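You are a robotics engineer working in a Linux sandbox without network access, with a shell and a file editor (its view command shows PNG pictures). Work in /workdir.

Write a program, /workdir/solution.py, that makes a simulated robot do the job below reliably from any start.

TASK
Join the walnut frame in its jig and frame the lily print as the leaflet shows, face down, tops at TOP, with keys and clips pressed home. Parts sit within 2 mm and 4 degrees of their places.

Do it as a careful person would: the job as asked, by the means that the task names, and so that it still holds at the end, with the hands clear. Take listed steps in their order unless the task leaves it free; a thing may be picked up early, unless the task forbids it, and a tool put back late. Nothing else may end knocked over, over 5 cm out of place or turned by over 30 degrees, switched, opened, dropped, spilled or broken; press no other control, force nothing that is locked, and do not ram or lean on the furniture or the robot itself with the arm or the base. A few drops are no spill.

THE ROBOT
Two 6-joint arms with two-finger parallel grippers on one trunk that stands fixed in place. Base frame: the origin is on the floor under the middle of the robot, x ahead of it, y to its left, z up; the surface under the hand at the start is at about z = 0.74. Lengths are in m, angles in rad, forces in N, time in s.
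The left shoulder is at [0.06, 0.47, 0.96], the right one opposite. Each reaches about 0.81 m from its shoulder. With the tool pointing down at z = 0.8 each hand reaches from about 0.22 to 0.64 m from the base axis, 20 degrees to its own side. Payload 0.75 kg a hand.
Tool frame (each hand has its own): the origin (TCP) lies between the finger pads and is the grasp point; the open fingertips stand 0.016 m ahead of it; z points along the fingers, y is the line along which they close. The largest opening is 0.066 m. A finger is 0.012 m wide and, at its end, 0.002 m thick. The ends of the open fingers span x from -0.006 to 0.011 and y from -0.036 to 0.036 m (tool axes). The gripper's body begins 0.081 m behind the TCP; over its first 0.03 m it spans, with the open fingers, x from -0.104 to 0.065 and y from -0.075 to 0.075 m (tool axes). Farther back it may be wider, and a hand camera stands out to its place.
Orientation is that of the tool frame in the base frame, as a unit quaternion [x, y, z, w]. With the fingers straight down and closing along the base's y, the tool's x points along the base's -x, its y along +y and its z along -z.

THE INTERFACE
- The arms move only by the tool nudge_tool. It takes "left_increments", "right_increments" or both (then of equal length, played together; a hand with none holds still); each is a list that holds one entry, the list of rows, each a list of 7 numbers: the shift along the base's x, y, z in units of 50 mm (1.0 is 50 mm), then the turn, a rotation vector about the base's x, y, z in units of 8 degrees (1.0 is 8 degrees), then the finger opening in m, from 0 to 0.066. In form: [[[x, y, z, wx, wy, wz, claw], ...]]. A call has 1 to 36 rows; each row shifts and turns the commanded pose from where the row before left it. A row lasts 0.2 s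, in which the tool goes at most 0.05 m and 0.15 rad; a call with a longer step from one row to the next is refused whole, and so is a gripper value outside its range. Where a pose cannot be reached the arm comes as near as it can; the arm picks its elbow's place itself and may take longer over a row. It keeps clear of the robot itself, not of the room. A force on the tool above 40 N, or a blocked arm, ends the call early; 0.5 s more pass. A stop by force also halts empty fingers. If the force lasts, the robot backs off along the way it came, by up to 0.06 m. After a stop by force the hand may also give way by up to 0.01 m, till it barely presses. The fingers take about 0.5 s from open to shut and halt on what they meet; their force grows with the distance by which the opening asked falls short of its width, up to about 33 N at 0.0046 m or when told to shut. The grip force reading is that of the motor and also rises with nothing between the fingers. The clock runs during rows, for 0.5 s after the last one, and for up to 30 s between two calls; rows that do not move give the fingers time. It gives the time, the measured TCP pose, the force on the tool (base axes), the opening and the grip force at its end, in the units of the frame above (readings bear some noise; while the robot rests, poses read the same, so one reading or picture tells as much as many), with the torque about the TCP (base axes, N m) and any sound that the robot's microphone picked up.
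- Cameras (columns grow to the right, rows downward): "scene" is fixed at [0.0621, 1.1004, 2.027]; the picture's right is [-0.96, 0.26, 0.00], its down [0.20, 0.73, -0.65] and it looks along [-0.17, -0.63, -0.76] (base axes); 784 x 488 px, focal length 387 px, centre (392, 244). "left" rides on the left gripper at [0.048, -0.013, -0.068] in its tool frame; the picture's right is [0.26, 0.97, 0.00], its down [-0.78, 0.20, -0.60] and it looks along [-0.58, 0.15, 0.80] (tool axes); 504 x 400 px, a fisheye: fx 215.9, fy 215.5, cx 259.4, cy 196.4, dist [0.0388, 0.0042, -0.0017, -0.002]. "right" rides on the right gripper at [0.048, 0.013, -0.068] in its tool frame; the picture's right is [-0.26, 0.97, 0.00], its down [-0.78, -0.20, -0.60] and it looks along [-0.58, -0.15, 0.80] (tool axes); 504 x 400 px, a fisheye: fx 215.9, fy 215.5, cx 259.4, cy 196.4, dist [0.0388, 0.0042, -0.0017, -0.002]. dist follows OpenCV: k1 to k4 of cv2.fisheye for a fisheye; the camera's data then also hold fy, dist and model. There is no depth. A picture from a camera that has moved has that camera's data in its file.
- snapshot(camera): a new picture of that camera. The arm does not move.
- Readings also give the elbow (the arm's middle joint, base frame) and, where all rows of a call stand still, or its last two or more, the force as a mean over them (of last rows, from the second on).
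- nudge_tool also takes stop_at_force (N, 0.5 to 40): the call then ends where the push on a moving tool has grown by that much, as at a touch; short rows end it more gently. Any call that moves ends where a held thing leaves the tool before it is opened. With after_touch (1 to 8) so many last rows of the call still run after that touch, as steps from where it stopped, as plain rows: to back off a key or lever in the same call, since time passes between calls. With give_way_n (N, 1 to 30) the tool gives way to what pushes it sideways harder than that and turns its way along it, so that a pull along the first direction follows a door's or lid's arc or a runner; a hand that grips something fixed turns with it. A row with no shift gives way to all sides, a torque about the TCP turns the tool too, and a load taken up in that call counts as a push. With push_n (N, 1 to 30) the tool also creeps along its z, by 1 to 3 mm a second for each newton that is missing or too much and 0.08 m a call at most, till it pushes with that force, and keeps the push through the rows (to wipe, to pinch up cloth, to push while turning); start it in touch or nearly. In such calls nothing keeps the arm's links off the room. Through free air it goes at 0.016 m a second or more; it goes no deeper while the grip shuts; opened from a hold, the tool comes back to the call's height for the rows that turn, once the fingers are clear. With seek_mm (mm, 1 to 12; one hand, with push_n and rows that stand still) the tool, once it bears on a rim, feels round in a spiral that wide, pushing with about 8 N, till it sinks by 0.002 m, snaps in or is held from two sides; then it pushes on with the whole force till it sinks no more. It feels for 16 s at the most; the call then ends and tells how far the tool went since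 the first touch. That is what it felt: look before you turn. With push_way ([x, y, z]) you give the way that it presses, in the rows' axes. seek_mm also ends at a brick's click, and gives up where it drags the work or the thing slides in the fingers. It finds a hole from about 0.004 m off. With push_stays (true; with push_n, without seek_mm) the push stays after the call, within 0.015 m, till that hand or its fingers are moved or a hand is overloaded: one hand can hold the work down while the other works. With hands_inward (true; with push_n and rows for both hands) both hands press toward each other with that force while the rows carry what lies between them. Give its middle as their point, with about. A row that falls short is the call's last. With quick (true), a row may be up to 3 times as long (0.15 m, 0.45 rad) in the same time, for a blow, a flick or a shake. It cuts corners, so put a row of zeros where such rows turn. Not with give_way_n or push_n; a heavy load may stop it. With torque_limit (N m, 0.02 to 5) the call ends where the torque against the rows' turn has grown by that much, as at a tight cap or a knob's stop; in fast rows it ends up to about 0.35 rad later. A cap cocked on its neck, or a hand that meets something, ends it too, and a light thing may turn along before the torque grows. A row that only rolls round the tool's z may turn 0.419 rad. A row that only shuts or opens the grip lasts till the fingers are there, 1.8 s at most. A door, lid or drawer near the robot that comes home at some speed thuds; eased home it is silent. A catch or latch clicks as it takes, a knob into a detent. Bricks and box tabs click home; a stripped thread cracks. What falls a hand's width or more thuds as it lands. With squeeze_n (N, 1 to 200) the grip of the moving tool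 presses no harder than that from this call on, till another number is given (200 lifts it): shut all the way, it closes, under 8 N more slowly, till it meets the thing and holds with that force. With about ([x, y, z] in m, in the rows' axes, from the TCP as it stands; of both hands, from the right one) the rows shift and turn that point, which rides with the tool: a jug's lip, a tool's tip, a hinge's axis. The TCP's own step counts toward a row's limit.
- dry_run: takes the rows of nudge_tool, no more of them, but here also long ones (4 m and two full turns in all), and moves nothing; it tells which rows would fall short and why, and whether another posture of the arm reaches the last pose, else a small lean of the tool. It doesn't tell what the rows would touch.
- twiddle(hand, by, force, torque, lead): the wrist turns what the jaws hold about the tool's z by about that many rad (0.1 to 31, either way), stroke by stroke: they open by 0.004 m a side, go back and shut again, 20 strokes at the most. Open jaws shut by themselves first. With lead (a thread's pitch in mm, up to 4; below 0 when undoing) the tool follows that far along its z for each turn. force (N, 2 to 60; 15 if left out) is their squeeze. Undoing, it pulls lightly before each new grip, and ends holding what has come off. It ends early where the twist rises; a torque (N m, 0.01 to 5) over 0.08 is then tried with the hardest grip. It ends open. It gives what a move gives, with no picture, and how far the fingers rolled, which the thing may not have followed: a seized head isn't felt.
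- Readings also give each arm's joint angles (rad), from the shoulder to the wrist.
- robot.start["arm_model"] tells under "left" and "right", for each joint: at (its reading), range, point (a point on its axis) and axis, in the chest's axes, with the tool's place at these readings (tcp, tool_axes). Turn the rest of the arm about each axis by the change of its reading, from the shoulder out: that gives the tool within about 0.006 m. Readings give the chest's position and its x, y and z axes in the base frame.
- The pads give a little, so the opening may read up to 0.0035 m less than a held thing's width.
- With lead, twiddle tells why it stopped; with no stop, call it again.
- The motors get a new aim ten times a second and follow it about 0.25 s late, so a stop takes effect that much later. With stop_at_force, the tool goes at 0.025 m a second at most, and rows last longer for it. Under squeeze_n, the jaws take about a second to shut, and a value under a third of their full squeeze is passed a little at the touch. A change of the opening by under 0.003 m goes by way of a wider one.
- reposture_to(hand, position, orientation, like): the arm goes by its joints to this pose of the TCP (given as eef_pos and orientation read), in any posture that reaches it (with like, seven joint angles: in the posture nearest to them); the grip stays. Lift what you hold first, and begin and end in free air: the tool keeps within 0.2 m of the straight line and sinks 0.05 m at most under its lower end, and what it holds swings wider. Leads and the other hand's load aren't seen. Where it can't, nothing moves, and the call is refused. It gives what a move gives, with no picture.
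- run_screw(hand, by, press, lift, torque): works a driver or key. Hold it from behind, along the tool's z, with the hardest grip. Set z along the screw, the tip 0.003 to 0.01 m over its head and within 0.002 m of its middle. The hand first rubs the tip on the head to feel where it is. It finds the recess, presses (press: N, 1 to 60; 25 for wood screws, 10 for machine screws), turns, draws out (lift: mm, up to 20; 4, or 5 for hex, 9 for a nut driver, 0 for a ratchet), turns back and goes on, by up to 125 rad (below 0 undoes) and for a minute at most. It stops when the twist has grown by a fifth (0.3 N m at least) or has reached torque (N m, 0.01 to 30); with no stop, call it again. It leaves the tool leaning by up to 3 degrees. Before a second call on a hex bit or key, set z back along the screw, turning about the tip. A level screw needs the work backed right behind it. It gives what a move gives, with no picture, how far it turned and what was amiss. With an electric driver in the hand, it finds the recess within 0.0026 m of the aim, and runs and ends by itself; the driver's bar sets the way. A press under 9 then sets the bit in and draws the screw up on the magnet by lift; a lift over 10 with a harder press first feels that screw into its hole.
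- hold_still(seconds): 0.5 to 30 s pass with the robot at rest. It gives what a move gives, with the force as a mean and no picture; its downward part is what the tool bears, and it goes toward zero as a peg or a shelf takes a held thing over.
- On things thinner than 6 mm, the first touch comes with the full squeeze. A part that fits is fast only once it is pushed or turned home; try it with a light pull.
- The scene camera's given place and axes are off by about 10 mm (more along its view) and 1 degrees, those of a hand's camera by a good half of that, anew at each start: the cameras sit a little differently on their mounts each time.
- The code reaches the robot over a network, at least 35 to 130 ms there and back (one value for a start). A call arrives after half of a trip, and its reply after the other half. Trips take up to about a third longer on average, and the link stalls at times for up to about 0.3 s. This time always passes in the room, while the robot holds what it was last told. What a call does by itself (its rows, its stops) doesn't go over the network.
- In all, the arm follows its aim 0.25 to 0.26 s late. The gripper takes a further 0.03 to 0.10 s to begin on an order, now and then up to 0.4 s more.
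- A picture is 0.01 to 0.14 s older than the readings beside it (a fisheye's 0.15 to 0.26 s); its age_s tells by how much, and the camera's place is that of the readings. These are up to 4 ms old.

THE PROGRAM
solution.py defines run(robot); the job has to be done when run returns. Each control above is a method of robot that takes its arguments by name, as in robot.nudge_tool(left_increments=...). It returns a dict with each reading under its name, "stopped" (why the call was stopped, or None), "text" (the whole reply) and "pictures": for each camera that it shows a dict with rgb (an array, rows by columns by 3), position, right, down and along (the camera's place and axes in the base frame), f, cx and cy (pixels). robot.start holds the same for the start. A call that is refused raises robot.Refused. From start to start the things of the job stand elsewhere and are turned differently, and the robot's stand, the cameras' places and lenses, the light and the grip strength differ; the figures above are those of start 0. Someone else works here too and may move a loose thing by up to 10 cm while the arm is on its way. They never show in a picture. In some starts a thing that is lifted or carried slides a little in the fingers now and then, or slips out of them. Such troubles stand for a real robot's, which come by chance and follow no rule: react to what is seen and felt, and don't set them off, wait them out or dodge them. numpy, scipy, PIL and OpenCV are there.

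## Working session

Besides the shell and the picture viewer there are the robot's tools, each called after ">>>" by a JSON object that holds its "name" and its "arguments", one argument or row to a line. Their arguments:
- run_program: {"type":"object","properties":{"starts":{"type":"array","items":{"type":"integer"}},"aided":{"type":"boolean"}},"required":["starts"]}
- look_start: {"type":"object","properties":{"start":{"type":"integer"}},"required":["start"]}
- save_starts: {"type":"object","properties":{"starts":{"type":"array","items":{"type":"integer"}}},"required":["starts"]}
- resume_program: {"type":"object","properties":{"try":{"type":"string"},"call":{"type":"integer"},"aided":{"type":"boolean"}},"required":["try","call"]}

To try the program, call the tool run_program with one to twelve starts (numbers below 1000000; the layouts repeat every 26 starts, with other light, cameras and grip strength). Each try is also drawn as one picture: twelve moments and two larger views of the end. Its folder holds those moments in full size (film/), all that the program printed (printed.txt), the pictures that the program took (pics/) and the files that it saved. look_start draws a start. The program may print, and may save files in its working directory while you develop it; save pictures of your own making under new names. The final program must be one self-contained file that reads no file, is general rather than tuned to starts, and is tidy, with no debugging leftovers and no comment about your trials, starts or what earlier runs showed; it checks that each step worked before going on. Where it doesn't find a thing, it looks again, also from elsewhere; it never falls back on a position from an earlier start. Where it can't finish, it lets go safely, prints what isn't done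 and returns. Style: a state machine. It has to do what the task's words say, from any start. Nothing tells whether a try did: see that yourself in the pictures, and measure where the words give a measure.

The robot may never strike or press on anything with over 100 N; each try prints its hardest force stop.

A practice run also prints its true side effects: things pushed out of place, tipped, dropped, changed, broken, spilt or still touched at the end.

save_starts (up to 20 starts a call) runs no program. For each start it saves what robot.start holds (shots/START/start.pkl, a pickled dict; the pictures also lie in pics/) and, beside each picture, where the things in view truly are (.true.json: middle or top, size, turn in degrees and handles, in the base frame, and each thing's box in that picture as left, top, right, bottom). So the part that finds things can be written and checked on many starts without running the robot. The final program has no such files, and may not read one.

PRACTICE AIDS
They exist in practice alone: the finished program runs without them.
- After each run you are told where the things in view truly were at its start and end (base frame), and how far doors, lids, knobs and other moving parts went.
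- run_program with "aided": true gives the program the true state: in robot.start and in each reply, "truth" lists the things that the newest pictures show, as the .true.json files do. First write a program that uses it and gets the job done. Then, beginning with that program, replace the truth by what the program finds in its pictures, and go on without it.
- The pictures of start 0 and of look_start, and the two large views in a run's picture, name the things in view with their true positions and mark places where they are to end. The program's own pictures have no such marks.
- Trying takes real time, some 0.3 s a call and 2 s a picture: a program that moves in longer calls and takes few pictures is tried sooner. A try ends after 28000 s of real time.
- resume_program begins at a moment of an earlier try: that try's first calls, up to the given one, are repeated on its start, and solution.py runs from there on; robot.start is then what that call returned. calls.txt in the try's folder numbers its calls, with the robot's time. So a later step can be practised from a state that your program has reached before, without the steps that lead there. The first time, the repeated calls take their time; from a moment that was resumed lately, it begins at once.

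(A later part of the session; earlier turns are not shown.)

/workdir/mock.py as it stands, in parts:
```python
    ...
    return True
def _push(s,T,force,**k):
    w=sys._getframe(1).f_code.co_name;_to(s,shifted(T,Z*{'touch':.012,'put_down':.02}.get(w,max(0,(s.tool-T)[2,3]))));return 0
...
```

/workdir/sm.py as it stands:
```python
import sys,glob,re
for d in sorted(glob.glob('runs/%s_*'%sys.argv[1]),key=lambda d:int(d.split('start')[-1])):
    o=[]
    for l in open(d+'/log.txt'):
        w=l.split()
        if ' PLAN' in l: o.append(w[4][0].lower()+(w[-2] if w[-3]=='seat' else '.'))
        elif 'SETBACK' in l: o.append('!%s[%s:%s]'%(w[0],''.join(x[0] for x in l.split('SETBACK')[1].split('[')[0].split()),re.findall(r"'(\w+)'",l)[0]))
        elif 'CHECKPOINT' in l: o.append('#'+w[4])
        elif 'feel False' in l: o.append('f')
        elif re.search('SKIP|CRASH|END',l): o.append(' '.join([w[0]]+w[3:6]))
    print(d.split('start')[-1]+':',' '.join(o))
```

>>> {"name": "run_program", "arguments": {
  "starts": [0,1,2,3,6,8,11,12,18,20,22,24],
  "aided": true
}}

```text
start 0: the program ran to its end; ended at 1441 s after 806 calls; force stops 0; side effects: none; picture: runs/031_start0/film.png
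truly, at the start (base frame, m): mitred rail middle [0.516, -0.542, 0.752], turned -23.0 degrees; mitred rail middle [0.549, -0.291, 0.763], turned -174.0 degrees; mitred rail middle [0.515, -0.412, 0.763], turned -13.0 degrees; mitred rail middle [0.501, -0.471, 0.763], turned -13.0 degrees; acrylic pane middle [0.497, 0.249, 0.831], turned -90.0 degrees; lily pond print middle [0.56, 0.249, 0.831], turned -90.0 degrees; hardboard back middle [0.626, 0.249, 0.831], turned -90.0 degrees; dovetail key middle [0.325, 0.35, 0.748], turned 138.0 degrees; retaining clip middle [0.445, 0.31, 0.761], turned 69.0 degrees; dovetail key middle [0.342, 0.278, 0.759], turned -57.0 degrees; retaining clip middle [0.428, 0.274, 0.761], turned -90.0 degrees; dovetail key middle [0.325, 0.229, 0.748], turned -126.0 degrees; retaining clip middle [0.428, 0.224, 0.761], turned -90.0 degrees; dovetail key middle [0.406, 0.143, 0.759], turned 131.0 degrees; retaining clip middle [0.465, 0.154, 0.758], turned -23.0 degrees; squaring jig middle [0.5, -0.066, 0.755], turned -90.0 degrees
truly, at the end (base frame, m): mitred rail middle [0.409, -0.067, 0.769], turned -93.0 degrees; mitred rail middle [0.494, -0.163, 0.769], turned -3.0 degrees; mitred rail middle [0.589, -0.078, 0.769], turned 87.0 degrees; mitred rail middle [0.504, 0.018, 0.769], turned 177.0 degrees; hardboard back middle [0.498, -0.073, 0.78], turned -93.0 degrees; dovetail key middle [0.402, -0.158, 0.773], turned 87.0 degrees; retaining clip middle [0.414, -0.067, 0.783], turned -93.0 degrees; dovetail key middle [0.413, 0.024, 0.773], turned 176.0 degrees; retaining clip middle [0.504, 0.013, 0.783], turned 177.0 degrees; retaining clip middle [0.584, -0.077, 0.783], turned 88.0 degrees; dovetail key middle [0.585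, -0.169, 0.773], turned 176.0 degrees; retaining clip middle [0.494, -0.158, 0.783], turned -3.0 degrees; moulding board middle [0.521, -0.383, 0.745], turned -103.0 degrees; sheet board middle [0.495, 0.248, 0.756], turned -90.0 degrees

start 1: the program ran to its end; ended at 1681 s after 937 calls; force stops 0; side effects: none; picture: runs/031_start1/film.png
truly, at the start (base frame, m): mitred rail middle [0.456, -0.275, 0.763], turned -171.0 degrees; mitred rail middle [0.539, -0.334, 0.763], turned 10.0 degrees; mitred rail middle [0.481, -0.489, 0.763], turned 104.0 degrees; mitred rail middle [0.632, -0.502, 0.759], turned -11.0 degrees; acrylic pane middle [0.547, 0.249, 0.831], turned -90.0 degrees; lily pond print middle [0.61, 0.249, 0.831], turned -90.0 degrees; hardboard back middle [0.676, 0.249, 0.831], turned -90.0 degrees; dovetail key middle [0.425, 0.369, 0.748], turned 121.0 degrees; retaining clip middle [0.488, 0.37, 0.749], turned 119.0 degrees; dovetail key middle [0.355, 0.304, 0.748], turned -57.0 degrees; retaining clip middle [0.478, 0.274, 0.761], turned -90.0 degrees; dovetail key middle [0.425, 0.256, 0.759], turned -131.0 degrees; retaining clip middle [0.478, 0.224, 0.761], turned -90.0 degrees; dovetail key middle [0.454, 0.126, 0.748], turned -27.0 degrees; retaining clip middle [0.5, 0.113, 0.747], turned -161.0 degrees; squaring jig middle [0.55, -0.066, 0.755], turned -90.0 degrees
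truly, at the end (base frame, m): mitred rail middle [0.542, -0.167, 0.769], turned -5.0 degrees; mitred rail middle [0.64, -0.084, 0.769], turned 85.0 degrees; mitred rail middle [0.46, -0.07, 0.769], turned -95.0 degrees; mitred rail middle [0.557, 0.013, 0.769], turned 175.0 degrees; hardboard back middle [0.549, -0.077, 0.78], turned -95.0 degrees; dovetail key middle [0.451, -0.161, 0.773], turned -95.0 degrees; retaining clip middle [0.635, -0.084, 0.783], turned 86.0 degrees; dovetail key middle [0.648, 0.007, 0.773], turned 85.0 degrees; retaining clip middle [0.557, 0.008, 0.783], turned 175.0 degrees; dovetail key middle [0.466, 0.022, 0.773], turned -4.0 degrees; retaining clip middle [0.465, -0.07, 0.783], turned -94.0 degrees; retaining clip middle [0.543, -0.162, 0.783], turned -4.0 degrees; moulding board middle [0.545, -0.364, 0.745], turned -80.0 degrees; sheet board middle [0.505, 0.246, 0.756], turned -89.0 degrees

start 2: the program ran to its end; ended at 1504 s after 863 calls; force stops 0; side effects: none; picture: runs/031_start2/film.png
truly, at the start (base frame, m): mitred rail middle [0.526, -0.293, 0.763], turned 162.0 degrees; mitred rail middle [0.536, -0.372, 0.763], turned -3.0 degrees; mitred rail middle [0.533, -0.432, 0.763], turned -3.0 degrees; mitred rail middle [0.553, -0.543, 0.758], turned -172.0 degrees; acrylic pane middle [0.554, 0.256, 0.831], turned -92.0 degrees; lily pond print middle [0.617, 0.254, 0.831], turned -92.0 degrees; hardboard back middle [0.684, 0.252, 0.831], turned -92.0 degrees; dovetail key middle [0.344, 0.373, 0.748], turned 148.0 degrees; retaining clip middle [0.504, 0.38, 0.747], turned -141.0 degrees; dovetail key middle [0.375, 0.285, 0.746], turned -83.0 degrees; retaining clip middle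 [0.487, 0.283, 0.761], turned -92.0 degrees; dovetail key middle [0.375, 0.224, 0.746], turned 81.0 degrees; retaining clip middle [0.485, 0.233, 0.761], turned -92.0 degrees; dovetail key middle [0.428, 0.15, 0.759], turned 99.0 degrees; retaining clip middle [0.514, 0.194, 0.761], turned 42.0 degrees; sheet board middle [0.553, 0.256, 0.756], turned -92.0 degrees
truly, at the end (base frame, m): mitred rail middle [0.543, -0.164, 0.769], turned -3.0 degrees; mitred rail middle [0.638, -0.078, 0.769], turned 87.0 degrees; mitred rail middle [0.457, -0.069, 0.769], turned -93.0 degrees; mitred rail middle [0.552, 0.017, 0.769], turned 177.0 degrees; hardboard back middle [0.547, -0.073, 0.78], turned -93.0 degrees; dovetail key middle [0.461, 0.023, 0.773], turned -3.0 degrees; retaining clip middle [0.544, -0.107, 0.786], turned 113.0 degrees; dovetail key middle [0.452, -0.16, 0.773], turned 87.0 degrees; retaining clip middle [0.462, -0.069, 0.783], turned -94.0 degrees; retaining clip middle [0.552, 0.012, 0.783], turned 177.0 degrees; retaining clip middle [0.498, 0.207, 0.756], turned -126.0 degrees; moulding board middle [0.535, -0.402, 0.745], turned -93.0 degrees; sheet board middle [0.526, 0.26, 0.756], turned -88.0 degrees

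start 3: the program ran to its end; ended at 1612 s after 910 calls; force stops 0; side effects: none; picture: runs/031_start3/film.png
truly, at the start (base frame, m): mitred rail middle [0.413, -0.275, 0.763], turned -2.0 degrees; mitred rail middle [0.411, -0.334, 0.763], turned -2.0 degrees; mitred rail middle [0.408, -0.394, 0.763], turned -2.0 degrees; mitred rail middle [0.452, -0.484, 0.763], turned 167.0 degrees; acrylic pane middle [0.459, 0.254, 0.831], turned -89.0 degrees; lily pond print middle [0.523, 0.255, 0.831], turned -89.0 degrees; hardboard back middle [0.589, 0.256, 0.831], turned -89.0 degrees; dovetail key middle [0.332, 0.327, 0.759], turned -44.0 degrees; retaining clip middle [0.419, 0.383, 0.745], turned 67.0 degrees; dovetail key middle [0.265, 0.267, 0.748], turned 143.0 degrees; retaining clip middle [0.391, 0.278, 0.761], turned -89.0 degrees; dovetail key middle [0.333, 0.227, 0.759], turned -44.0 degrees; retaining clip middle [0.345, 0.19, 0.758], turned 69.0 degrees; dovetail key middle [0.286, 0.108, 0.748], turned -139.0 degrees; retaining clip middle [0.347, 0.11, 0.747], turned -126.0 degrees; squaring jig middle [0.45, -0.066, 0.755], turned -90.0 degrees
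truly, at the end (base frame, m): mitred rail middle [0.452, -0.166, 0.769], turned 0.0 degrees; mitred rail middle [0.543, -0.076, 0.769], turned 90.0 degrees; mitred rail middle [0.453, 0.015, 0.769], turned 180.0 degrees; mitred rail middle [0.362, -0.075, 0.769], turned -90.0 degrees; hardboard back middle [0.452, -0.075, 0.78], turned -90.0 degrees; dovetail key middle [0.544, -0.168, 0.773], turned 0.0 degrees; retaining clip middle [0.452, -0.161, 0.783], turned 0.0 degrees; dovetail key middle [0.361, -0.167, 0.773], turned 90.0 degrees; retaining clip middle [0.538, -0.076, 0.783], turned 89.0 degrees; dovetail key middle [0.361, 0.016, 0.773], turned 179.0 degrees; retaining clip middle [0.453, 0.01, 0.783], turned 180.0 degrees; dovetail key middle [0.544, 0.016, 0.773], turned -90.0 degrees; retaining clip middle [0.367, -0.075, 0.783], turned -90.0 degrees; moulding board middle [0.41, -0.364, 0.745], turned -92.0 degrees; sheet board middle [0.457, 0.254, 0.756], turned -89.0 degrees

start 6: the program ran to its end; ended at 1971 s after 1181 calls; force stops 1, the hardest at 40 N; side effects: none; picture: runs/031_start6/film.png
truly, at the start (base frame, m): mitred rail middle [0.623, -0.215, 0.763], turned 2.0 degrees; mitred rail middle [0.626, -0.275, 0.763], turned 2.0 degrees; mitred rail middle [0.628, -0.335, 0.763], turned 2.0 degrees; mitred rail middle [0.555, -0.51, 0.752], turned -16.0 degrees; acrylic pane middle [0.545, 0.299, 0.831], turned -90.0 degrees; lily pond print middle [0.61, 0.299, 0.831], turned -90.0 degrees; hardboard back middle [0.677, 0.299, 0.831], turned -90.0 degrees; dovetail key middle [0.425, 0.421, 0.748], turned -37.0 degrees; retaining clip middle [0.479, 0.374, 0.761], turned -90.0 degrees; dovetail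 key middle [0.42, 0.324, 0.759], turned -45.0 degrees; retaining clip middle [0.514, 0.33, 0.758], turned -111.0 degrees; dovetail key middle [0.446, 0.278, 0.759], turned 134.0 degrees; retaining clip middle [0.512, 0.252, 0.761], turned 100.0 degrees; dovetail key middle [0.366, 0.171, 0.746], turned -151.0 degrees; retaining clip middle [0.473, 0.179, 0.747], turned -60.0 degrees; sheet board middle [0.545, 0.299, 0.756], turned -90.0 degrees
truly, at the end (base frame, m): mitred rail middle [0.565, 0.06, 0.769], turned 178.0 degrees; mitred rail middle [0.652, -0.035, 0.769], turned 88.0 degrees; mitred rail middle [0.557, -0.121, 0.769], turned -2.0 degrees; mitred rail middle [0.471, -0.027, 0.769], turned -92.0 degrees; hardboard back middle [0.561, -0.031, 0.78], turned -92.0 degrees; retaining clip middle [0.565, 0.055, 0.783], turned 178.0 degrees; dovetail key middle [0.466, -0.118, 0.773], turned 88.0 degrees; dovetail key middle [0.474, 0.065, 0.773], turned -2.0 degrees; retaining clip middle [0.56, -0.063, 0.786], turned -90.0 degrees; retaining clip middle [0.558, -0.116, 0.783], turned -3.0 degrees; sheet board middle [0.506, 0.298, 0.756], turned -89.0 degrees

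start 8: the program ran to its end; ended at 510 s after 304 calls; force stops 1, the hardest at 40 N; side effects: join jig was pushed out of place; picture: runs/031_start8/film.png
truly, at the start (base frame, m): mitred rail middle [0.505, -0.294, 0.763], turned 166.0 degrees; mitred rail middle [0.579, -0.363, 0.763], turned -10.0 degrees; mitred rail middle [0.602, -0.438, 0.763], turned -11.0 degrees; mitred rail middle [0.512, -0.534, 0.758], turned -178.0 degrees; acrylic pane middle [0.547, 0.249, 0.831], turned -90.0 degrees; lily pond print middle [0.61, 0.249, 0.831], turned -90.0 degrees; hardboard back middle [0.676, 0.249, 0.831], turned -90.0 degrees; dovetail key middle [0.346, 0.327, 0.748], turned -163.0 degrees; retaining clip middle [0.438, 0.315, 0.758], turned -150.0 degrees; dovetail key middle [0.351, 0.288, 0.748], turned 104.0 degrees; retaining clip middle [0.478, 0.274, 0.761], turned -90.0 degrees; dovetail key middle [0.358, 0.249, 0.748], turned -105.0 degrees; retaining clip middle [0.478, 0.224, 0.761], turned -90.0 degrees; dovetail key middle [0.348, 0.125, 0.748], turned 23.0 degrees; retaining clip middle [0.516, 0.156, 0.758], turned -51.0 degrees; squaring jig middle [0.55, -0.066, 0.755], turned -90.0 degrees
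truly, at the end (base frame, m): mitred rail middle [0.435, 0.029, 0.768], turned -180.0 degrees; mitred rail middle [0.526, -0.061, 0.769], turned 90.0 degrees; mitred rail middle [0.345, -0.061, 0.767], turned -90.0 degrees; mitred rail middle [0.513, -0.545, 0.752], turned 179.0 degrees; acrylic pane middle [0.547, 0.249, 0.831], turned -90.0 degrees; lily pond print middle [0.61, 0.249, 0.831], turned -90.0 degrees; hardboard back middle [0.676, 0.249, 0.831], turned -90.0 degrees; dovetail key middle [0.346, 0.327, 0.748], turned -163.0 degrees; retaining clip middle [0.438, 0.315, 0.758], turned -150.0 degrees; dovetail key middle [0.351, 0.288, 0.748], turned 104.0 degrees; retaining clip middle [0.478, 0.274, 0.761], turned -90.0 degrees; dovetail key middle [0.358, 0.249, 0.748], turned -105.0 degrees; retaining clip middle [0.478, 0.224, 0.761], turned -90.0 degrees; dovetail key middle [0.348, 0.125, 0.748], turned 23.0 degrees; retaining clip middle [0.516, 0.156, 0.758], turned -51.0 degrees; squaring jig middle [0.436, -0.062, 0.754], turned -90.0 degrees
Gave up: the fingers did not close on a part as expected. Not done: rail x 1, key x 4, pane x 1, print x 1, back x 1, clip x 4.

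start 11: the program ran to its end; ended at 1832 s after 1024 calls; force stops 0; side effects: none; picture: runs/031_start11/film.png
truly, at the start (base frame, m): mitred rail middle [0.445, -0.277, 0.763], turned 7.0 degrees; mitred rail middle [0.452, -0.337, 0.763], turned 7.0 degrees; mitred rail middle [0.46, -0.396, 0.763], turned 7.0 degrees; mitred rail middle [0.457, -0.555, 0.752], turned -30.0 degrees; acrylic pane middle [0.506, 0.25, 0.831], turned -89.0 degrees; lily pond print middle [0.569, 0.25, 0.831], turned -89.0 degrees; hardboard back middle [0.635, 0.251, 0.831], turned -89.0 degrees; dovetail key middle [0.395, 0.397, 0.748], turned 3.0 degrees; dovetail key middle [0.335, 0.266, 0.748], turned -31.0 degrees; dovetail key middle [0.307, 0.206, 0.748], turned 3.0 degrees; retaining clip middle [0.438, 0.224, 0.761], turned -89.0 degrees; dovetail key middle [0.321, 0.153, 0.749], turned 86.0 degrees; retaining clip middle [0.444, 0.12, 0.745], turned -151.0 degrees; moulding board middle [0.456, -0.367, 0.745], turned -83.0 degrees; squaring jig middle [0.5, -0.066, 0.755], turned -90.0 degrees; sheet board middle [0.504, 0.25, 0.756], turned -89.0 degrees
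truly, at the end (base frame, m): mitred rail middle [0.591, -0.079, 0.769], turned 87.0 degrees; mitred rail middle [0.497, -0.165, 0.769], turned -3.0 degrees; mitred rail middle [0.505, 0.016, 0.769], turned 177.0 degrees; mitred rail middle [0.411, -0.071, 0.769], turned -93.0 degrees; lily pond print middle [0.5, -0.075, 0.776], turned -93.0 degrees; hardboard back middle [0.5, -0.075, 0.78], turned -93.0 degrees; dovetail key middle [0.597, 0.012, 0.773], turned -93.0 degrees; retaining clip middle [0.505, 0.011, 0.783], turned 177.0 degrees; dovetail key middle [0.414, 0.021, 0.773], turned 177.0 degrees; retaining clip middle [0.416, -0.071, 0.783], turned -94.0 degrees; dovetail key middle [0.405, -0.162, 0.773], turned -92.0 degrees; retaining clip middle [0.586, -0.079, 0.783], turned 88.0 degrees; moulding board middle [0.456, -0.367, 0.745], turned -83.0 degrees; sheet board middle [0.504, 0.25, 0.756], turned -89.0 degrees

start 12: the program ran to its end; ended at 1510 s after 845 calls; force stops 0; side effects: none; picture: runs/031_start12/film.png
truly, at the start (base frame, m): mitred rail middle [0.555, -0.312, 0.763], turned -5.0 degrees; mitred rail middle [0.549, -0.371, 0.763], turned -5.0 degrees; mitred rail middle [0.544, -0.431, 0.763], turned -5.0 degrees; mitred rail middle [0.606, -0.563, 0.759], turned -150.0 degrees; acrylic pane middle [0.497, 0.199, 0.831], turned -90.0 degrees; lily pond print middle [0.56, 0.199, 0.831], turned -90.0 degrees; hardboard back middle [0.626, 0.199, 0.831], turned -90.0 degrees; dovetail key middle [0.304, 0.308, 0.748], turned -151.0 degrees; retaining clip middle [0.41, 0.326, 0.745], turned -87.0 degrees; dovetail key middle [0.315, 0.237, 0.748], turned -134.0 degrees; retaining clip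 middle [0.428, 0.224, 0.761], turned -90.0 degrees; dovetail key middle [0.308, 0.159, 0.748], turned -159.0 degrees; retaining clip middle [0.428, 0.174, 0.761], turned -90.0 degrees; dovetail key middle [0.347, 0.141, 0.759], turned 99.0 degrees; retaining clip middle [0.375, 0.049, 0.745], turned 22.0 degrees; sheet board middle [0.495, 0.199, 0.756], turned -90.0 degrees
truly, at the end (base frame, m): mitred rail middle [0.409, -0.117, 0.769], turned -92.0 degrees; mitred rail middle [0.59, -0.123, 0.769], turned 88.0 degrees; mitred rail middle [0.496, -0.211, 0.769], turned -2.0 degrees; mitred rail middle [0.503, -0.03, 0.769], turned 178.0 degrees; hardboard back middle [0.499, -0.12, 0.78], turned -92.0 degrees; dovetail key middle [0.411, -0.026, 0.773], turned -2.0 degrees; retaining clip middle [0.414, -0.117, 0.783], turned -92.0 degrees; dovetail key middle [0.405, -0.208, 0.773], turned 88.0 degrees; dovetail key middle [0.594, -0.032, 0.773], turned -91.0 degrees; retaining clip middle [0.502, -0.035, 0.783], turned 178.0 degrees; retaining clip middle [0.585, -0.123, 0.783], turned 88.0 degrees; moulding board middle [0.546, -0.401, 0.745], turned -95.0 degrees; sheet board middle [0.495, 0.198, 0.756], turned -90.0 degrees

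start 18: the program ran to its end; ended at 1747 s after 1121 calls; force stops 0; side effects: none; picture: runs/031_start18/film.png
truly, at the start (base frame, m): mitred rail middle [0.498, -0.26, 0.763], turned 5.0 degrees; mitred rail middle [0.503, -0.319, 0.763], turned 5.0 degrees; mitred rail middle [0.508, -0.379, 0.763], turned 5.0 degrees; mitred rail middle [0.536, -0.516, 0.76], turned -78.0 degrees; acrylic pane middle [0.508, 0.255, 0.831], turned -89.0 degrees; lily pond print middle [0.572, 0.256, 0.831], turned -89.0 degrees; hardboard back middle [0.638, 0.257, 0.831], turned -89.0 degrees; dovetail key middle [0.29, 0.308, 0.748], turned -120.0 degrees; retaining clip middle [0.435, 0.368, 0.753], turned 10.0 degrees; dovetail key middle [0.327, 0.275, 0.746], turned -151.0 degrees; retaining clip middle [0.44, 0.279, 0.761], turned -89.0 degrees; dovetail key middle [0.318, 0.193, 0.748], turned 26.0 degrees; retaining clip middle [0.486, 0.184, 0.756], turned 160.0 degrees; dovetail key middle [0.389, 0.097, 0.748], turned -95.0 degrees; retaining clip middle [0.423, 0.11, 0.745], turned 12.0 degrees; squaring jig middle [0.5, -0.066, 0.755], turned -90.0 degrees
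truly, at the end (base frame, m): mitred rail middle [0.597, -0.081, 0.769], turned 90.0 degrees; mitred rail middle [0.507, -0.172, 0.769], turned 0.0 degrees; mitred rail middle [0.507, 0.01, 0.769], turned -180.0 degrees; mitred rail middle [0.416, -0.081, 0.769], turned -90.0 degrees; lily pond print middle [0.506, -0.081, 0.776], turned -90.0 degrees; hardboard back middle [0.506, -0.082, 0.78], turned -90.0 degrees; dovetail key middle [0.415, 0.01, 0.773], turned 0.0 degrees; retaining clip middle [0.42, -0.06, 0.786], turned 85.0 degrees; dovetail key middle [0.415, -0.172, 0.773], turned 91.0 degrees; retaining clip middle [0.507, 0.005, 0.783], turned -180.0 degrees; retaining clip middle [0.486, 0.184, 0.756], turned 160.0 degrees; dovetail key middle [0.598, 0.01, 0.773], turned -91.0 degrees; retaining clip middle [0.421, -0.078, 0.783], turned -69.0 degrees; moulding board middle [0.506, -0.349, 0.745], turned -85.0 degrees; sheet board middle [0.507, 0.255, 0.756], turned -89.0 degrees

start 20: the program ran to its end; ended at 1931 s after 1192 calls; force stops 0; side effects: none; picture: runs/031_start20/film.png
truly, at the start (base frame, m): mitred rail middle [0.511, -0.281, 0.763], turned -169.0 degrees; mitred rail middle [0.467, -0.377, 0.763], turned 22.0 degrees; mitred rail middle [0.489, -0.433, 0.763], turned 22.0 degrees; mitred rail middle [0.557, -0.532, 0.758], turned 32.0 degrees; acrylic pane middle [0.447, 0.249, 0.831], turned -90.0 degrees; lily pond print middle [0.51, 0.249, 0.831], turned -90.0 degrees; hardboard back middle [0.576, 0.249, 0.831], turned -90.0 degrees; dovetail key middle [0.338, 0.375, 0.748], turned 4.0 degrees; retaining clip middle [0.4, 0.388, 0.747], turned -180.0 degrees; dovetail key middle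 [0.275, 0.269, 0.748], turned 97.0 degrees; retaining clip middle [0.418, 0.279, 0.758], turned 160.0 degrees; dovetail key middle [0.307, 0.221, 0.759], turned 156.0 degrees; retaining clip middle [0.378, 0.224, 0.761], turned -90.0 degrees; dovetail key middle [0.265, 0.181, 0.748], turned 128.0 degrees; retaining clip middle [0.401, 0.165, 0.761], turned 78.0 degrees; squaring jig middle [0.45, -0.066, 0.755], turned -90.0 degrees
truly, at the end (base frame, m): mitred rail middle [0.549, -0.078, 0.769], turned 89.0 degrees; mitred rail middle [0.46, 0.014, 0.769], turned 180.0 degrees; mitred rail middle [0.369, -0.076, 0.769], turned -91.0 degrees; mitred rail middle [0.458, -0.168, 0.769], turned -1.0 degrees; hardboard back middle [0.459, -0.077, 0.78], turned -91.0 degrees; retaining clip middle [0.374, -0.076, 0.783], turned -90.0 degrees; dovetail key middle [0.373, 0.01, 0.789], turned -1.0 degrees; retaining clip middle [0.418, 0.279, 0.758], turned 160.0 degrees; dovetail key middle [0.367, -0.167, 0.773], turned 89.0 degrees; retaining clip middle [0.46, 0.009, 0.783], turned 179.0 degrees; dovetail key middle [0.373, 0.009, 0.805], turned 0.0 degrees; moulding board middle [0.478, -0.405, 0.745], turned -68.0 degrees; sheet board middle [0.445, 0.249, 0.756], turned -90.0 degrees

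start 22: the program ran to its end; ended at 439 s after 283 calls; force stops 0; side effects: none; picture: runs/031_start22/film.png
truly, at the start (base frame, m): mitred rail middle [0.486, -0.232, 0.763], turned -1.0 degrees; mitred rail middle [0.486, -0.292, 0.763], turned -1.0 degrees; mitred rail middle [0.485, -0.352, 0.763], turned -1.0 degrees; mitred rail middle [0.526, -0.459, 0.759], turned -174.0 degrees; acrylic pane middle [0.547, 0.299, 0.831], turned -90.0 degrees; lily pond print middle [0.61, 0.299, 0.831], turned -90.0 degrees; hardboard back middle [0.676, 0.299, 0.831], turned -90.0 degrees; dovetail key middle [0.37, 0.348, 0.748], turned -108.0 degrees; retaining clip middle [0.464, 0.46, 0.747], turned -4.0 degrees; dovetail key middle [0.42, 0.324, 0.759], turned -45.0 degrees; retaining clip middle [0.507, 0.323, 0.761], turned 62.0 degrees; dovetail key middle [0.42, 0.274, 0.759], turned -45.0 degrees; retaining clip middle [0.478, 0.274, 0.761], turned -90.0 degrees; dovetail key middle [0.357, 0.223, 0.748], turned -174.0 degrees; retaining clip middle [0.511, 0.207, 0.758], turned 6.0 degrees; squaring jig middle [0.55, -0.016, 0.755], turned -90.0 degrees
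truly, at the end (base frame, m): mitred rail middle [0.486, -0.23, 0.763], turned 0.0 degrees; mitred rail middle [0.488, -0.289, 0.763], turned -1.0 degrees; mitred rail middle [0.461, -0.041, 0.769], turned -92.0 degrees; mitred rail middle [0.484, -0.522, 0.752], turned -179.0 degrees; acrylic pane middle [0.547, 0.299, 0.831], turned -90.0 degrees; lily pond print middle [0.61, 0.299, 0.831], turned -90.0 degrees; hardboard back middle [0.676, 0.299, 0.831], turned -90.0 degrees; dovetail key middle [0.37, 0.348, 0.748], turned -108.0 degrees; retaining clip middle [0.464, 0.46, 0.747], turned -4.0 degrees; dovetail key middle [0.42, 0.324, 0.759], turned -45.0 degrees; retaining clip middle [0.507, 0.323, 0.761], turned 62.0 degrees; dovetail key middle [0.42, 0.274, 0.759], turned -45.0 degrees; retaining clip middle [0.478, 0.274, 0.761], turned -90.0 degrees; dovetail key middle [0.357, 0.223, 0.748], turned -174.0 degrees; retaining clip middle [0.511, 0.207, 0.758], turned 6.0 degrees; moulding board middle [0.486, -0.322, 0.745], turned -91.0 degrees
Gave up: there is no way to take hold of a part. Not done: rail x 3, key x 4, pane x 1, print x 1, back x 1, clip x 4.

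start 24: the program ran to its end; ended at 1937 s after 1076 calls; force stops 0; side effects: none; picture: runs/031_start24/film.png
truly, at the start (base frame, m): mitred rail middle [0.654, -0.198, 0.758], turned -3.0 degrees; mitred rail middle [0.545, -0.301, 0.763], turned 0.0 degrees; mitred rail middle [0.545, -0.361, 0.763], turned 0.0 degrees; mitred rail middle [0.512, -0.505, 0.759], turned 115.0 degrees; acrylic pane middle [0.547, 0.299, 0.831], turned -90.0 degrees; lily pond print middle [0.61, 0.299, 0.831], turned -90.0 degrees; hardboard back middle [0.676, 0.299, 0.831], turned -90.0 degrees; dovetail key middle [0.366, 0.386, 0.748], turned -28.0 degrees; retaining clip middle [0.494, 0.446, 0.749], turned -178.0 degrees; dovetail key middle [0.42, 0.324, 0.759], turned -45.0 degrees; retaining clip middle [0.507, 0.315, 0.761], turned 63.0 degrees; dovetail key middle [0.433, 0.243, 0.759], turned 177.0 degrees; retaining clip middle [0.516, 0.268, 0.758], turned -18.0 degrees; dovetail key middle [0.449, 0.161, 0.748], turned -107.0 degrees; retaining clip middle [0.483, 0.196, 0.761], turned -8.0 degrees; squaring jig middle [0.55, -0.016, 0.755], turned -90.0 degrees
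truly, at the end (base frame, m): mitred rail middle [0.544, -0.107, 0.769], turned -3.0 degrees; mitred rail middle [0.638, -0.02, 0.769], turned 87.0 degrees; mitred rail middle [0.552, 0.074, 0.769], turned 178.0 degrees; mitred rail middle [0.458, -0.012, 0.769], turned -93.0 degrees; hardboard back middle [0.547, -0.016, 0.78], turned -93.0 degrees; dovetail key middle [0.452, -0.104, 0.773], turned 88.0 degrees; retaining clip middle [0.633, -0.02, 0.783], turned 89.0 degrees; dovetail key middle [0.461, 0.079, 0.773], turned -2.0 degrees; retaining clip middle [0.552, 0.069, 0.783], turned 178.0 degrees; retaining clip middle [0.544, -0.102, 0.783], turned -2.0 degrees; dovetail key middle [0.643, 0.071, 0.773], turned -94.0 degrees; retaining clip middle [0.463, -0.013, 0.783], turned -93.0 degrees; sheet board middle [0.506, 0.299, 0.756], turned -89.0 degrees; moulding board middle [0.545, -0.331, 0.745], turned -90.0 degrees
```

```bash
cd /workdir; sed -i 's/^def _push(s,T,force,\*\*k)/def _push(s,T,force,*a,**k)/' mock.py; python3 sm.py 031
```

```text
0: #0 r0 #1 r1 #2 r2 #3 r3 #4 k4 #5 k. k7 #6 k. k6 #7 k. k5 #8 p8 #9 p9 #10 b10 #11 c12 #12 c11 #13 c. c14 #14 c. c13 #15 1440 END 15
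1: #0 r0 #1 r. r1 r1 #2 r2 #3 r3 #4 k4 #5 k. !509[aphbm:pick] k. k7 #6 k. k6 #7 !766[apinwiw:study] k. k5 #8 p8 #9 p9 #10 b10 #11 c12 #12 c11 #13 c. c14 #14 c. c13 !1497[aphstfitf:hover] c13 !1560[trawsoiw:play] !1566[apinitfaisb:track_load] !1570[apinitfaisb:track_load] !1574[apinitfaisb:track_load] !1599[apinwiw:study] c13 !1640[tjinwiw:track_jig] 1640 SKIP CLIP 1680 END 14
2: #0 r0 #1 r1 #2 r2 #3 r3 #4 k4 #5 k. k7 #6 k. k6 #7 k. k5 f f #8 p8 #9 p9 #10 b10 #11 c12 #12 c11 #13 c. !1310[apinitfaisb:track_load] !1314[apinitfaisb:track_load] !1318[apinitfaisb:track_load] !1321[apinitfaisb:track_load] !1346[apinwiw:study] c. !1396[apinitfaisb:track_load] !1410[apinitfaisb:track_load] c. 1464 SKIP CLIP 1504 END 13
3: #0 r0 #1 r1 #2 r2 #3 r3 #4 k4 #5 k. k7 #6 k. k6 #7 k. k5 f f #8 p8 #9 p9 #10 b10 #11 c12 !1111[tfdncoapae:pick] c. c. c14 #12 c12 #13 c11 #14 c. c. c. c13 #15 1612 END 15
6: #0 r0 #1 r. r1 r1 #2 r2 #3 r3 #4 k4 #5 k. k7 #6 k. k6 #7 k. k5 #8 p8 #9 p9 #10 b10 #11 c12 #12 c11 !1278[tlawsoiw:play] !1284[apinitfaisb:track_load] !1292[apinitfaisb:track_load] !1296[apinitfaisb:track_load] #n1 !1321[tinwtthoap:fetch] c11 f f f !1479[apdnfih:plug] f f f !1592[apdnfih:plug] c14 #13 !1692[apinwiw:study] #n2 !1719[tinwtthoap:fetch] c11 f f !1857[apinh:secure] c11 c. 1971 END 13
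8: #0 r0 #1 r1 #2 r2 #3 #n1 !326[tinwtthoap:fetch] #n2 !334[tinwtthoap:fetch] r. !370[tfdncoapae:pick] #n3 !399[tinwtthoap:fetch] !408[apinwiw:study] #n4 !426[tinwtthoap:fetch] #n5 !434[tinwtthoap:fetch] r. !470[tfdncoapae:pick] r. !492[tfdncoapae:pick] !510[trawsoiw:play] 510 END 3
11: #0 r0 #1 r1 #2 r2 !321[aphbm:pick] r2 #3 !384[apinwiw:study] r3 #4 k4 #5 k. k7 #6 k. k. k. k6 #7 k. k. k5 f f #8 p8 #9 p9 #10 b10 #11 c12 #12 c11 #13 c. c14 #14 c. !1654[apinitfaisb:track_load] !1658[apinitfaisb:track_load] !1662[apinitfaisb:track_load] !1665[apinitfaisb:track_load] c. c13 #15 1832 END 15
12: #0 r0 #1 r1 #2 r2 #3 r3 #4 k4 #5 k. k7 #6 k6 k6 #7 k. k5 f #8 p8 #9 p9 #10 b10 #11 c12 #12 c. c. c11 #13 c. c14 #14 c. c. c13 #15 1510 END 15
18: #0 r0 #1 r1 #2 r2 #3 r3 #4 k. k7 #5 k4 #6 k. k6 #7 k5 k5 #8 p8 #9 p9 #10 b10 #11 c12 #12 c. !1096[apinitfaisb:track_load] !1119[tlawsoiw:play] !1126[apinitfaisb:track_load] !1129[apinitfaisb:track_load] c11 f f f !1300[apdnfih:plug] f f f !1424[apdnfih:plug] c11 f f f !1584[apdnfih:plug] f f f !1716[apdnfih:plug] 1716 SKIP CLIP 1746 END 12
20: #0 r0 #1 r1 #2 r2 #3 r3 #4 k4 !404[apinh:secure] !422[apinwiw:study] k4 f f f !574[apdnfih:plug] f f f !682[apdnfih:plug] k7 #5 k4 f f f !912[apdnfih:plug] f f f !1028[apdnfih:plug] k4 !1069[aphstfitf:hover] !1075[aphstfitf:hover] k. !1122[tfdncoapae:pick] !1138[apinwiw:study] !1163[apinwiw:study] !1187[apinwiw:study] !1210[apinwiw:study] 1210 SKIP KEY p8 #6 p9 #7 b10 !1402[tlawsoiw:play] !1403[aphsootf:check_hold] b10 #8 c12 #9 c11 #10 c. c14 !1749[apinh:secure] c14 #11 !1825[apinwiw:study] !1852[apinwiw:study] !1878[apinwiw:study] !1905[apinwiw:study] 1930 END 11
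22: #0 r0 !128[aphbm:pick] r0 #1 r. !236[tfdncoapae:pick] r. !266[tfdncoapae:pick] !273[apinwiw:study] r. !305[tfdncoapae:pick] r. !334[tfdncoapae:pick] #n1 !339[tinwtthoap:fetch] r. !362[tfdncoapae:pick] r. !392[tfdncoapae:pick] #n2 !396[tinwtthoap:fetch] 439 END 1
24: #0 r0 #1 r. r1 r1 #2 r. r2 #3 r3 #4 k4 #5 k. k7 #6 k. k6 #7 k. k5 #8 p8 #9 p9 #10 b10 #11 c. !1310[apinitfaisb:track_load] !1314[apinitfaisb:track_load] !1317[apinitfaisb:track_load] !1321[apinitfaisb:track_load] c. !1371[tfdncoapae:pick] c12 #12 c11 #13 c. !1551[apinitfaisb:track_load] !1555[apinitfaisb:track_load] !1558[apinitfaisb:track_load] !1562[apinitfaisb:track_load] c. c. c. c. c14 #14 c13 !1844[aphbm:pick] c13 1937 END 14
```

```bash
cd /workdir; wc -l src/*.py; python3 sm.py 031
```

```text
   165 src/a_kin.py
   217 src/b_shape.py
   341 src/c_vision.py
   285 src/d_arm.py
   196 src/e_plan.py
   203 src/f_find.py
   337 src/g_bench.py
   404 src/h_job.py
   169 src/i_run.py
  2317 total
0: #0 r0 #1 r1 #2 r2 #3 r3 #4 k4 #5 k. k7 #6 k. k6 #7 k. k5 #8 p8 #9 p9 #10 b10 #11 c12 #12 c11 #13 c. c14 #14 c. c13 #15 1440 END 15
1: #0 r0 #1 r. r1 r1 #2 r2 #3 r3 #4 k4 #5 k. !509[aphbm:pick] k. k7 #6 k. k6 #7 !766[apinwiw:study] k. k5 #8 p8 #9 p9 #10 b10 #11 c12 #12 c11 #13 c. c14 #14 c. c13 !1497[aphstfitf:hover] c13 !1560[trawsoiw:play] !1566[apinitfaisb:track_load] !1570[apinitfaisb:track_load] !1574[apinitfaisb:track_load] !1599[apinwiw:study] c13 !1640[tjinwiw:track_jig] 1640 SKIP CLIP 1680 END 14
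2: #0 r0 #1 r1 #2 r2 #3 r3 #4 k4 #5 k. k7 #6 k. k6 #7 k. k5 f f #8 p8 #9 p9 #10 b10 #11 c12 #12 c11 #13 c. !1310[apinitfaisb:track_load] !1314[apinitfaisb:track_load] !1318[apinitfaisb:track_load] !1321[apinitfaisb:track_load] !1346[apinwiw:study] c. !1396[apinitfaisb:track_load] !1410[apinitfaisb:track_load] c. 1464 SKIP CLIP 1504 END 13
3: #0 r0 #1 r1 #2 r2 #3 r3 #4 k4 #5 k. k7 #6 k. k6 #7 k. k5 f f #8 p8 #9 p9 #10 b10 #11 c12 !1111[tfdncoapae:pick] c. c. c14 #12 c12 #13 c11 #14 c. c. c. c13 #15 1612 END 15
6: #0 r0 #1 r. r1 r1 #2 r2 #3 r3 #4 k4 #5 k. k7 #6 k. k6 #7 k. k5 #8 p8 #9 p9 #10 b10 #11 c12 #12 c11 !1278[tlawsoiw:play] !1284[apinitfaisb:track_load] !1292[apinitfaisb:track_load] !1296[apinitfaisb:track_load] #n1 !1321[tinwtthoap:fetch] c11 f f f !1479[apdnfih:plug] f f f !1592[apdnfih:plug] c14 #13 !1692[apinwiw:study] #n2 !1719[tinwtthoap:fetch] c11 f f !1857[apinh:secure] c11 c. 1971 END 13
8: #0 r0 #1 r1 #2 r2 #3 #n1 !326[tinwtthoap:fetch] #n2 !334[tinwtthoap:fetch] r. !370[tfdncoapae:pick] #n3 !399[tinwtthoap:fetch] !408[apinwiw:study] #n4 !426[tinwtthoap:fetch] #n5 !434[tinwtthoap:fetch] r. !470[tfdncoapae:pick] r. !492[tfdncoapae:pick] !510[trawsoiw:play] 510 END 3
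11: #0 r0 #1 r1 #2 r2 !321[aphbm:pick] r2 #3 !384[apinwiw:study] r3 #4 k4 #5 k. k7 #6 k. k. k. k6 #7 k. k. k5 f f #8 p8 #9 p9 #10 b10 #11 c12 #12 c11 #13 c. c14 #14 c. !1654[apinitfaisb:track_load] !1658[apinitfaisb:track_load] !1662[apinitfaisb:track_load] !1665[apinitfaisb:track_load] c. c13 #15 1832 END 15
12: #0 r0 #1 r1 #2 r2 #3 r3 #4 k4 #5 k. k7 #6 k6 k6 #7 k. k5 f #8 p8 #9 p9 #10 b10 #11 c12 #12 c. c. c11 #13 c. c14 #14 c. c. c13 #15 1510 END 15
18: #0 r0 #1 r1 #2 r2 #3 r3 #4 k. k7 #5 k4 #6 k. k6 #7 k5 k5 #8 p8 #9 p9 #10 b10 #11 c12 #12 c. !1096[apinitfaisb:track_load] !1119[tlawsoiw:play] !1126[apinitfaisb:track_load] !1129[apinitfaisb:track_load] c11 f f f !1300[apdnfih:plug] f f f !1424[apdnfih:plug] c11 f f f !1584[apdnfih:plug] f f f !1716[apdnfih:plug] 1716 SKIP CLIP 1746 END 12
20: #0 r0 #1 r1 #2 r2 #3 r3 #4 k4 !404[apinh:secure] !422[apinwiw:study] k4 f f f !574[apdnfih:plug] f f f !682[apdnfih:plug] k7 #5 k4 f f f !912[apdnfih:plug] f f f !1028[apdnfih:plug] k4 !1069[aphstfitf:hover] !1075[aphstfitf:hover] k. !1122[tfdncoapae:pick] !1138[apinwiw:study] !1163[apinwiw:study] !1187[apinwiw:study] !1210[apinwiw:study] 1210 SKIP KEY p8 #6 p9 #7 b10 !1402[tlawsoiw:play] !1403[aphsootf:check_hold] b10 #8 c12 #9 c11 #10 c. c14 !1749[apinh:secure] c14 #11 !1825[apinwiw:study] !1852[apinwiw:study] !1878[apinwiw:study] !1905[apinwiw:study] 1930 END 11
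22: #0 r0 !128[aphbm:pick] r0 #1 r. !236[tfdncoapae:pick] r. !266[tfdncoapae:pick] !273[apinwiw:study] r. !305[tfdncoapae:pick] r. !334[tfdncoapae:pick] #n1 !339[tinwtthoap:fetch] r. !362[tfdncoapae:pick] r. !392[tfdncoapae:pick] #n2 !396[tinwtthoap:fetch] 439 END 1
24: #0 r0 #1 r. r1 r1 #2 r. r2 #3 r3 #4 k4 #5 k. k7 #6 k. k6 #7 k. k5 #8 p8 #9 p9 #10 b10 #11 c. !1310[apinitfaisb:track_load] !1314[apinitfaisb:track_load] !1317[apinitfaisb:track_load] !1321[apinitfaisb:track_load] c. !1371[tfdncoapae:pick] c12 #12 c11 #13 c. !1551[apinitfaisb:track_load] !1555[apinitfaisb:track_load] !1558[apinitfaisb:track_load] !1562[apinitfaisb:track_load] c. c. c. c. c14 #14 c13 !1844[aphbm:pick] c13 1937 END 14
```

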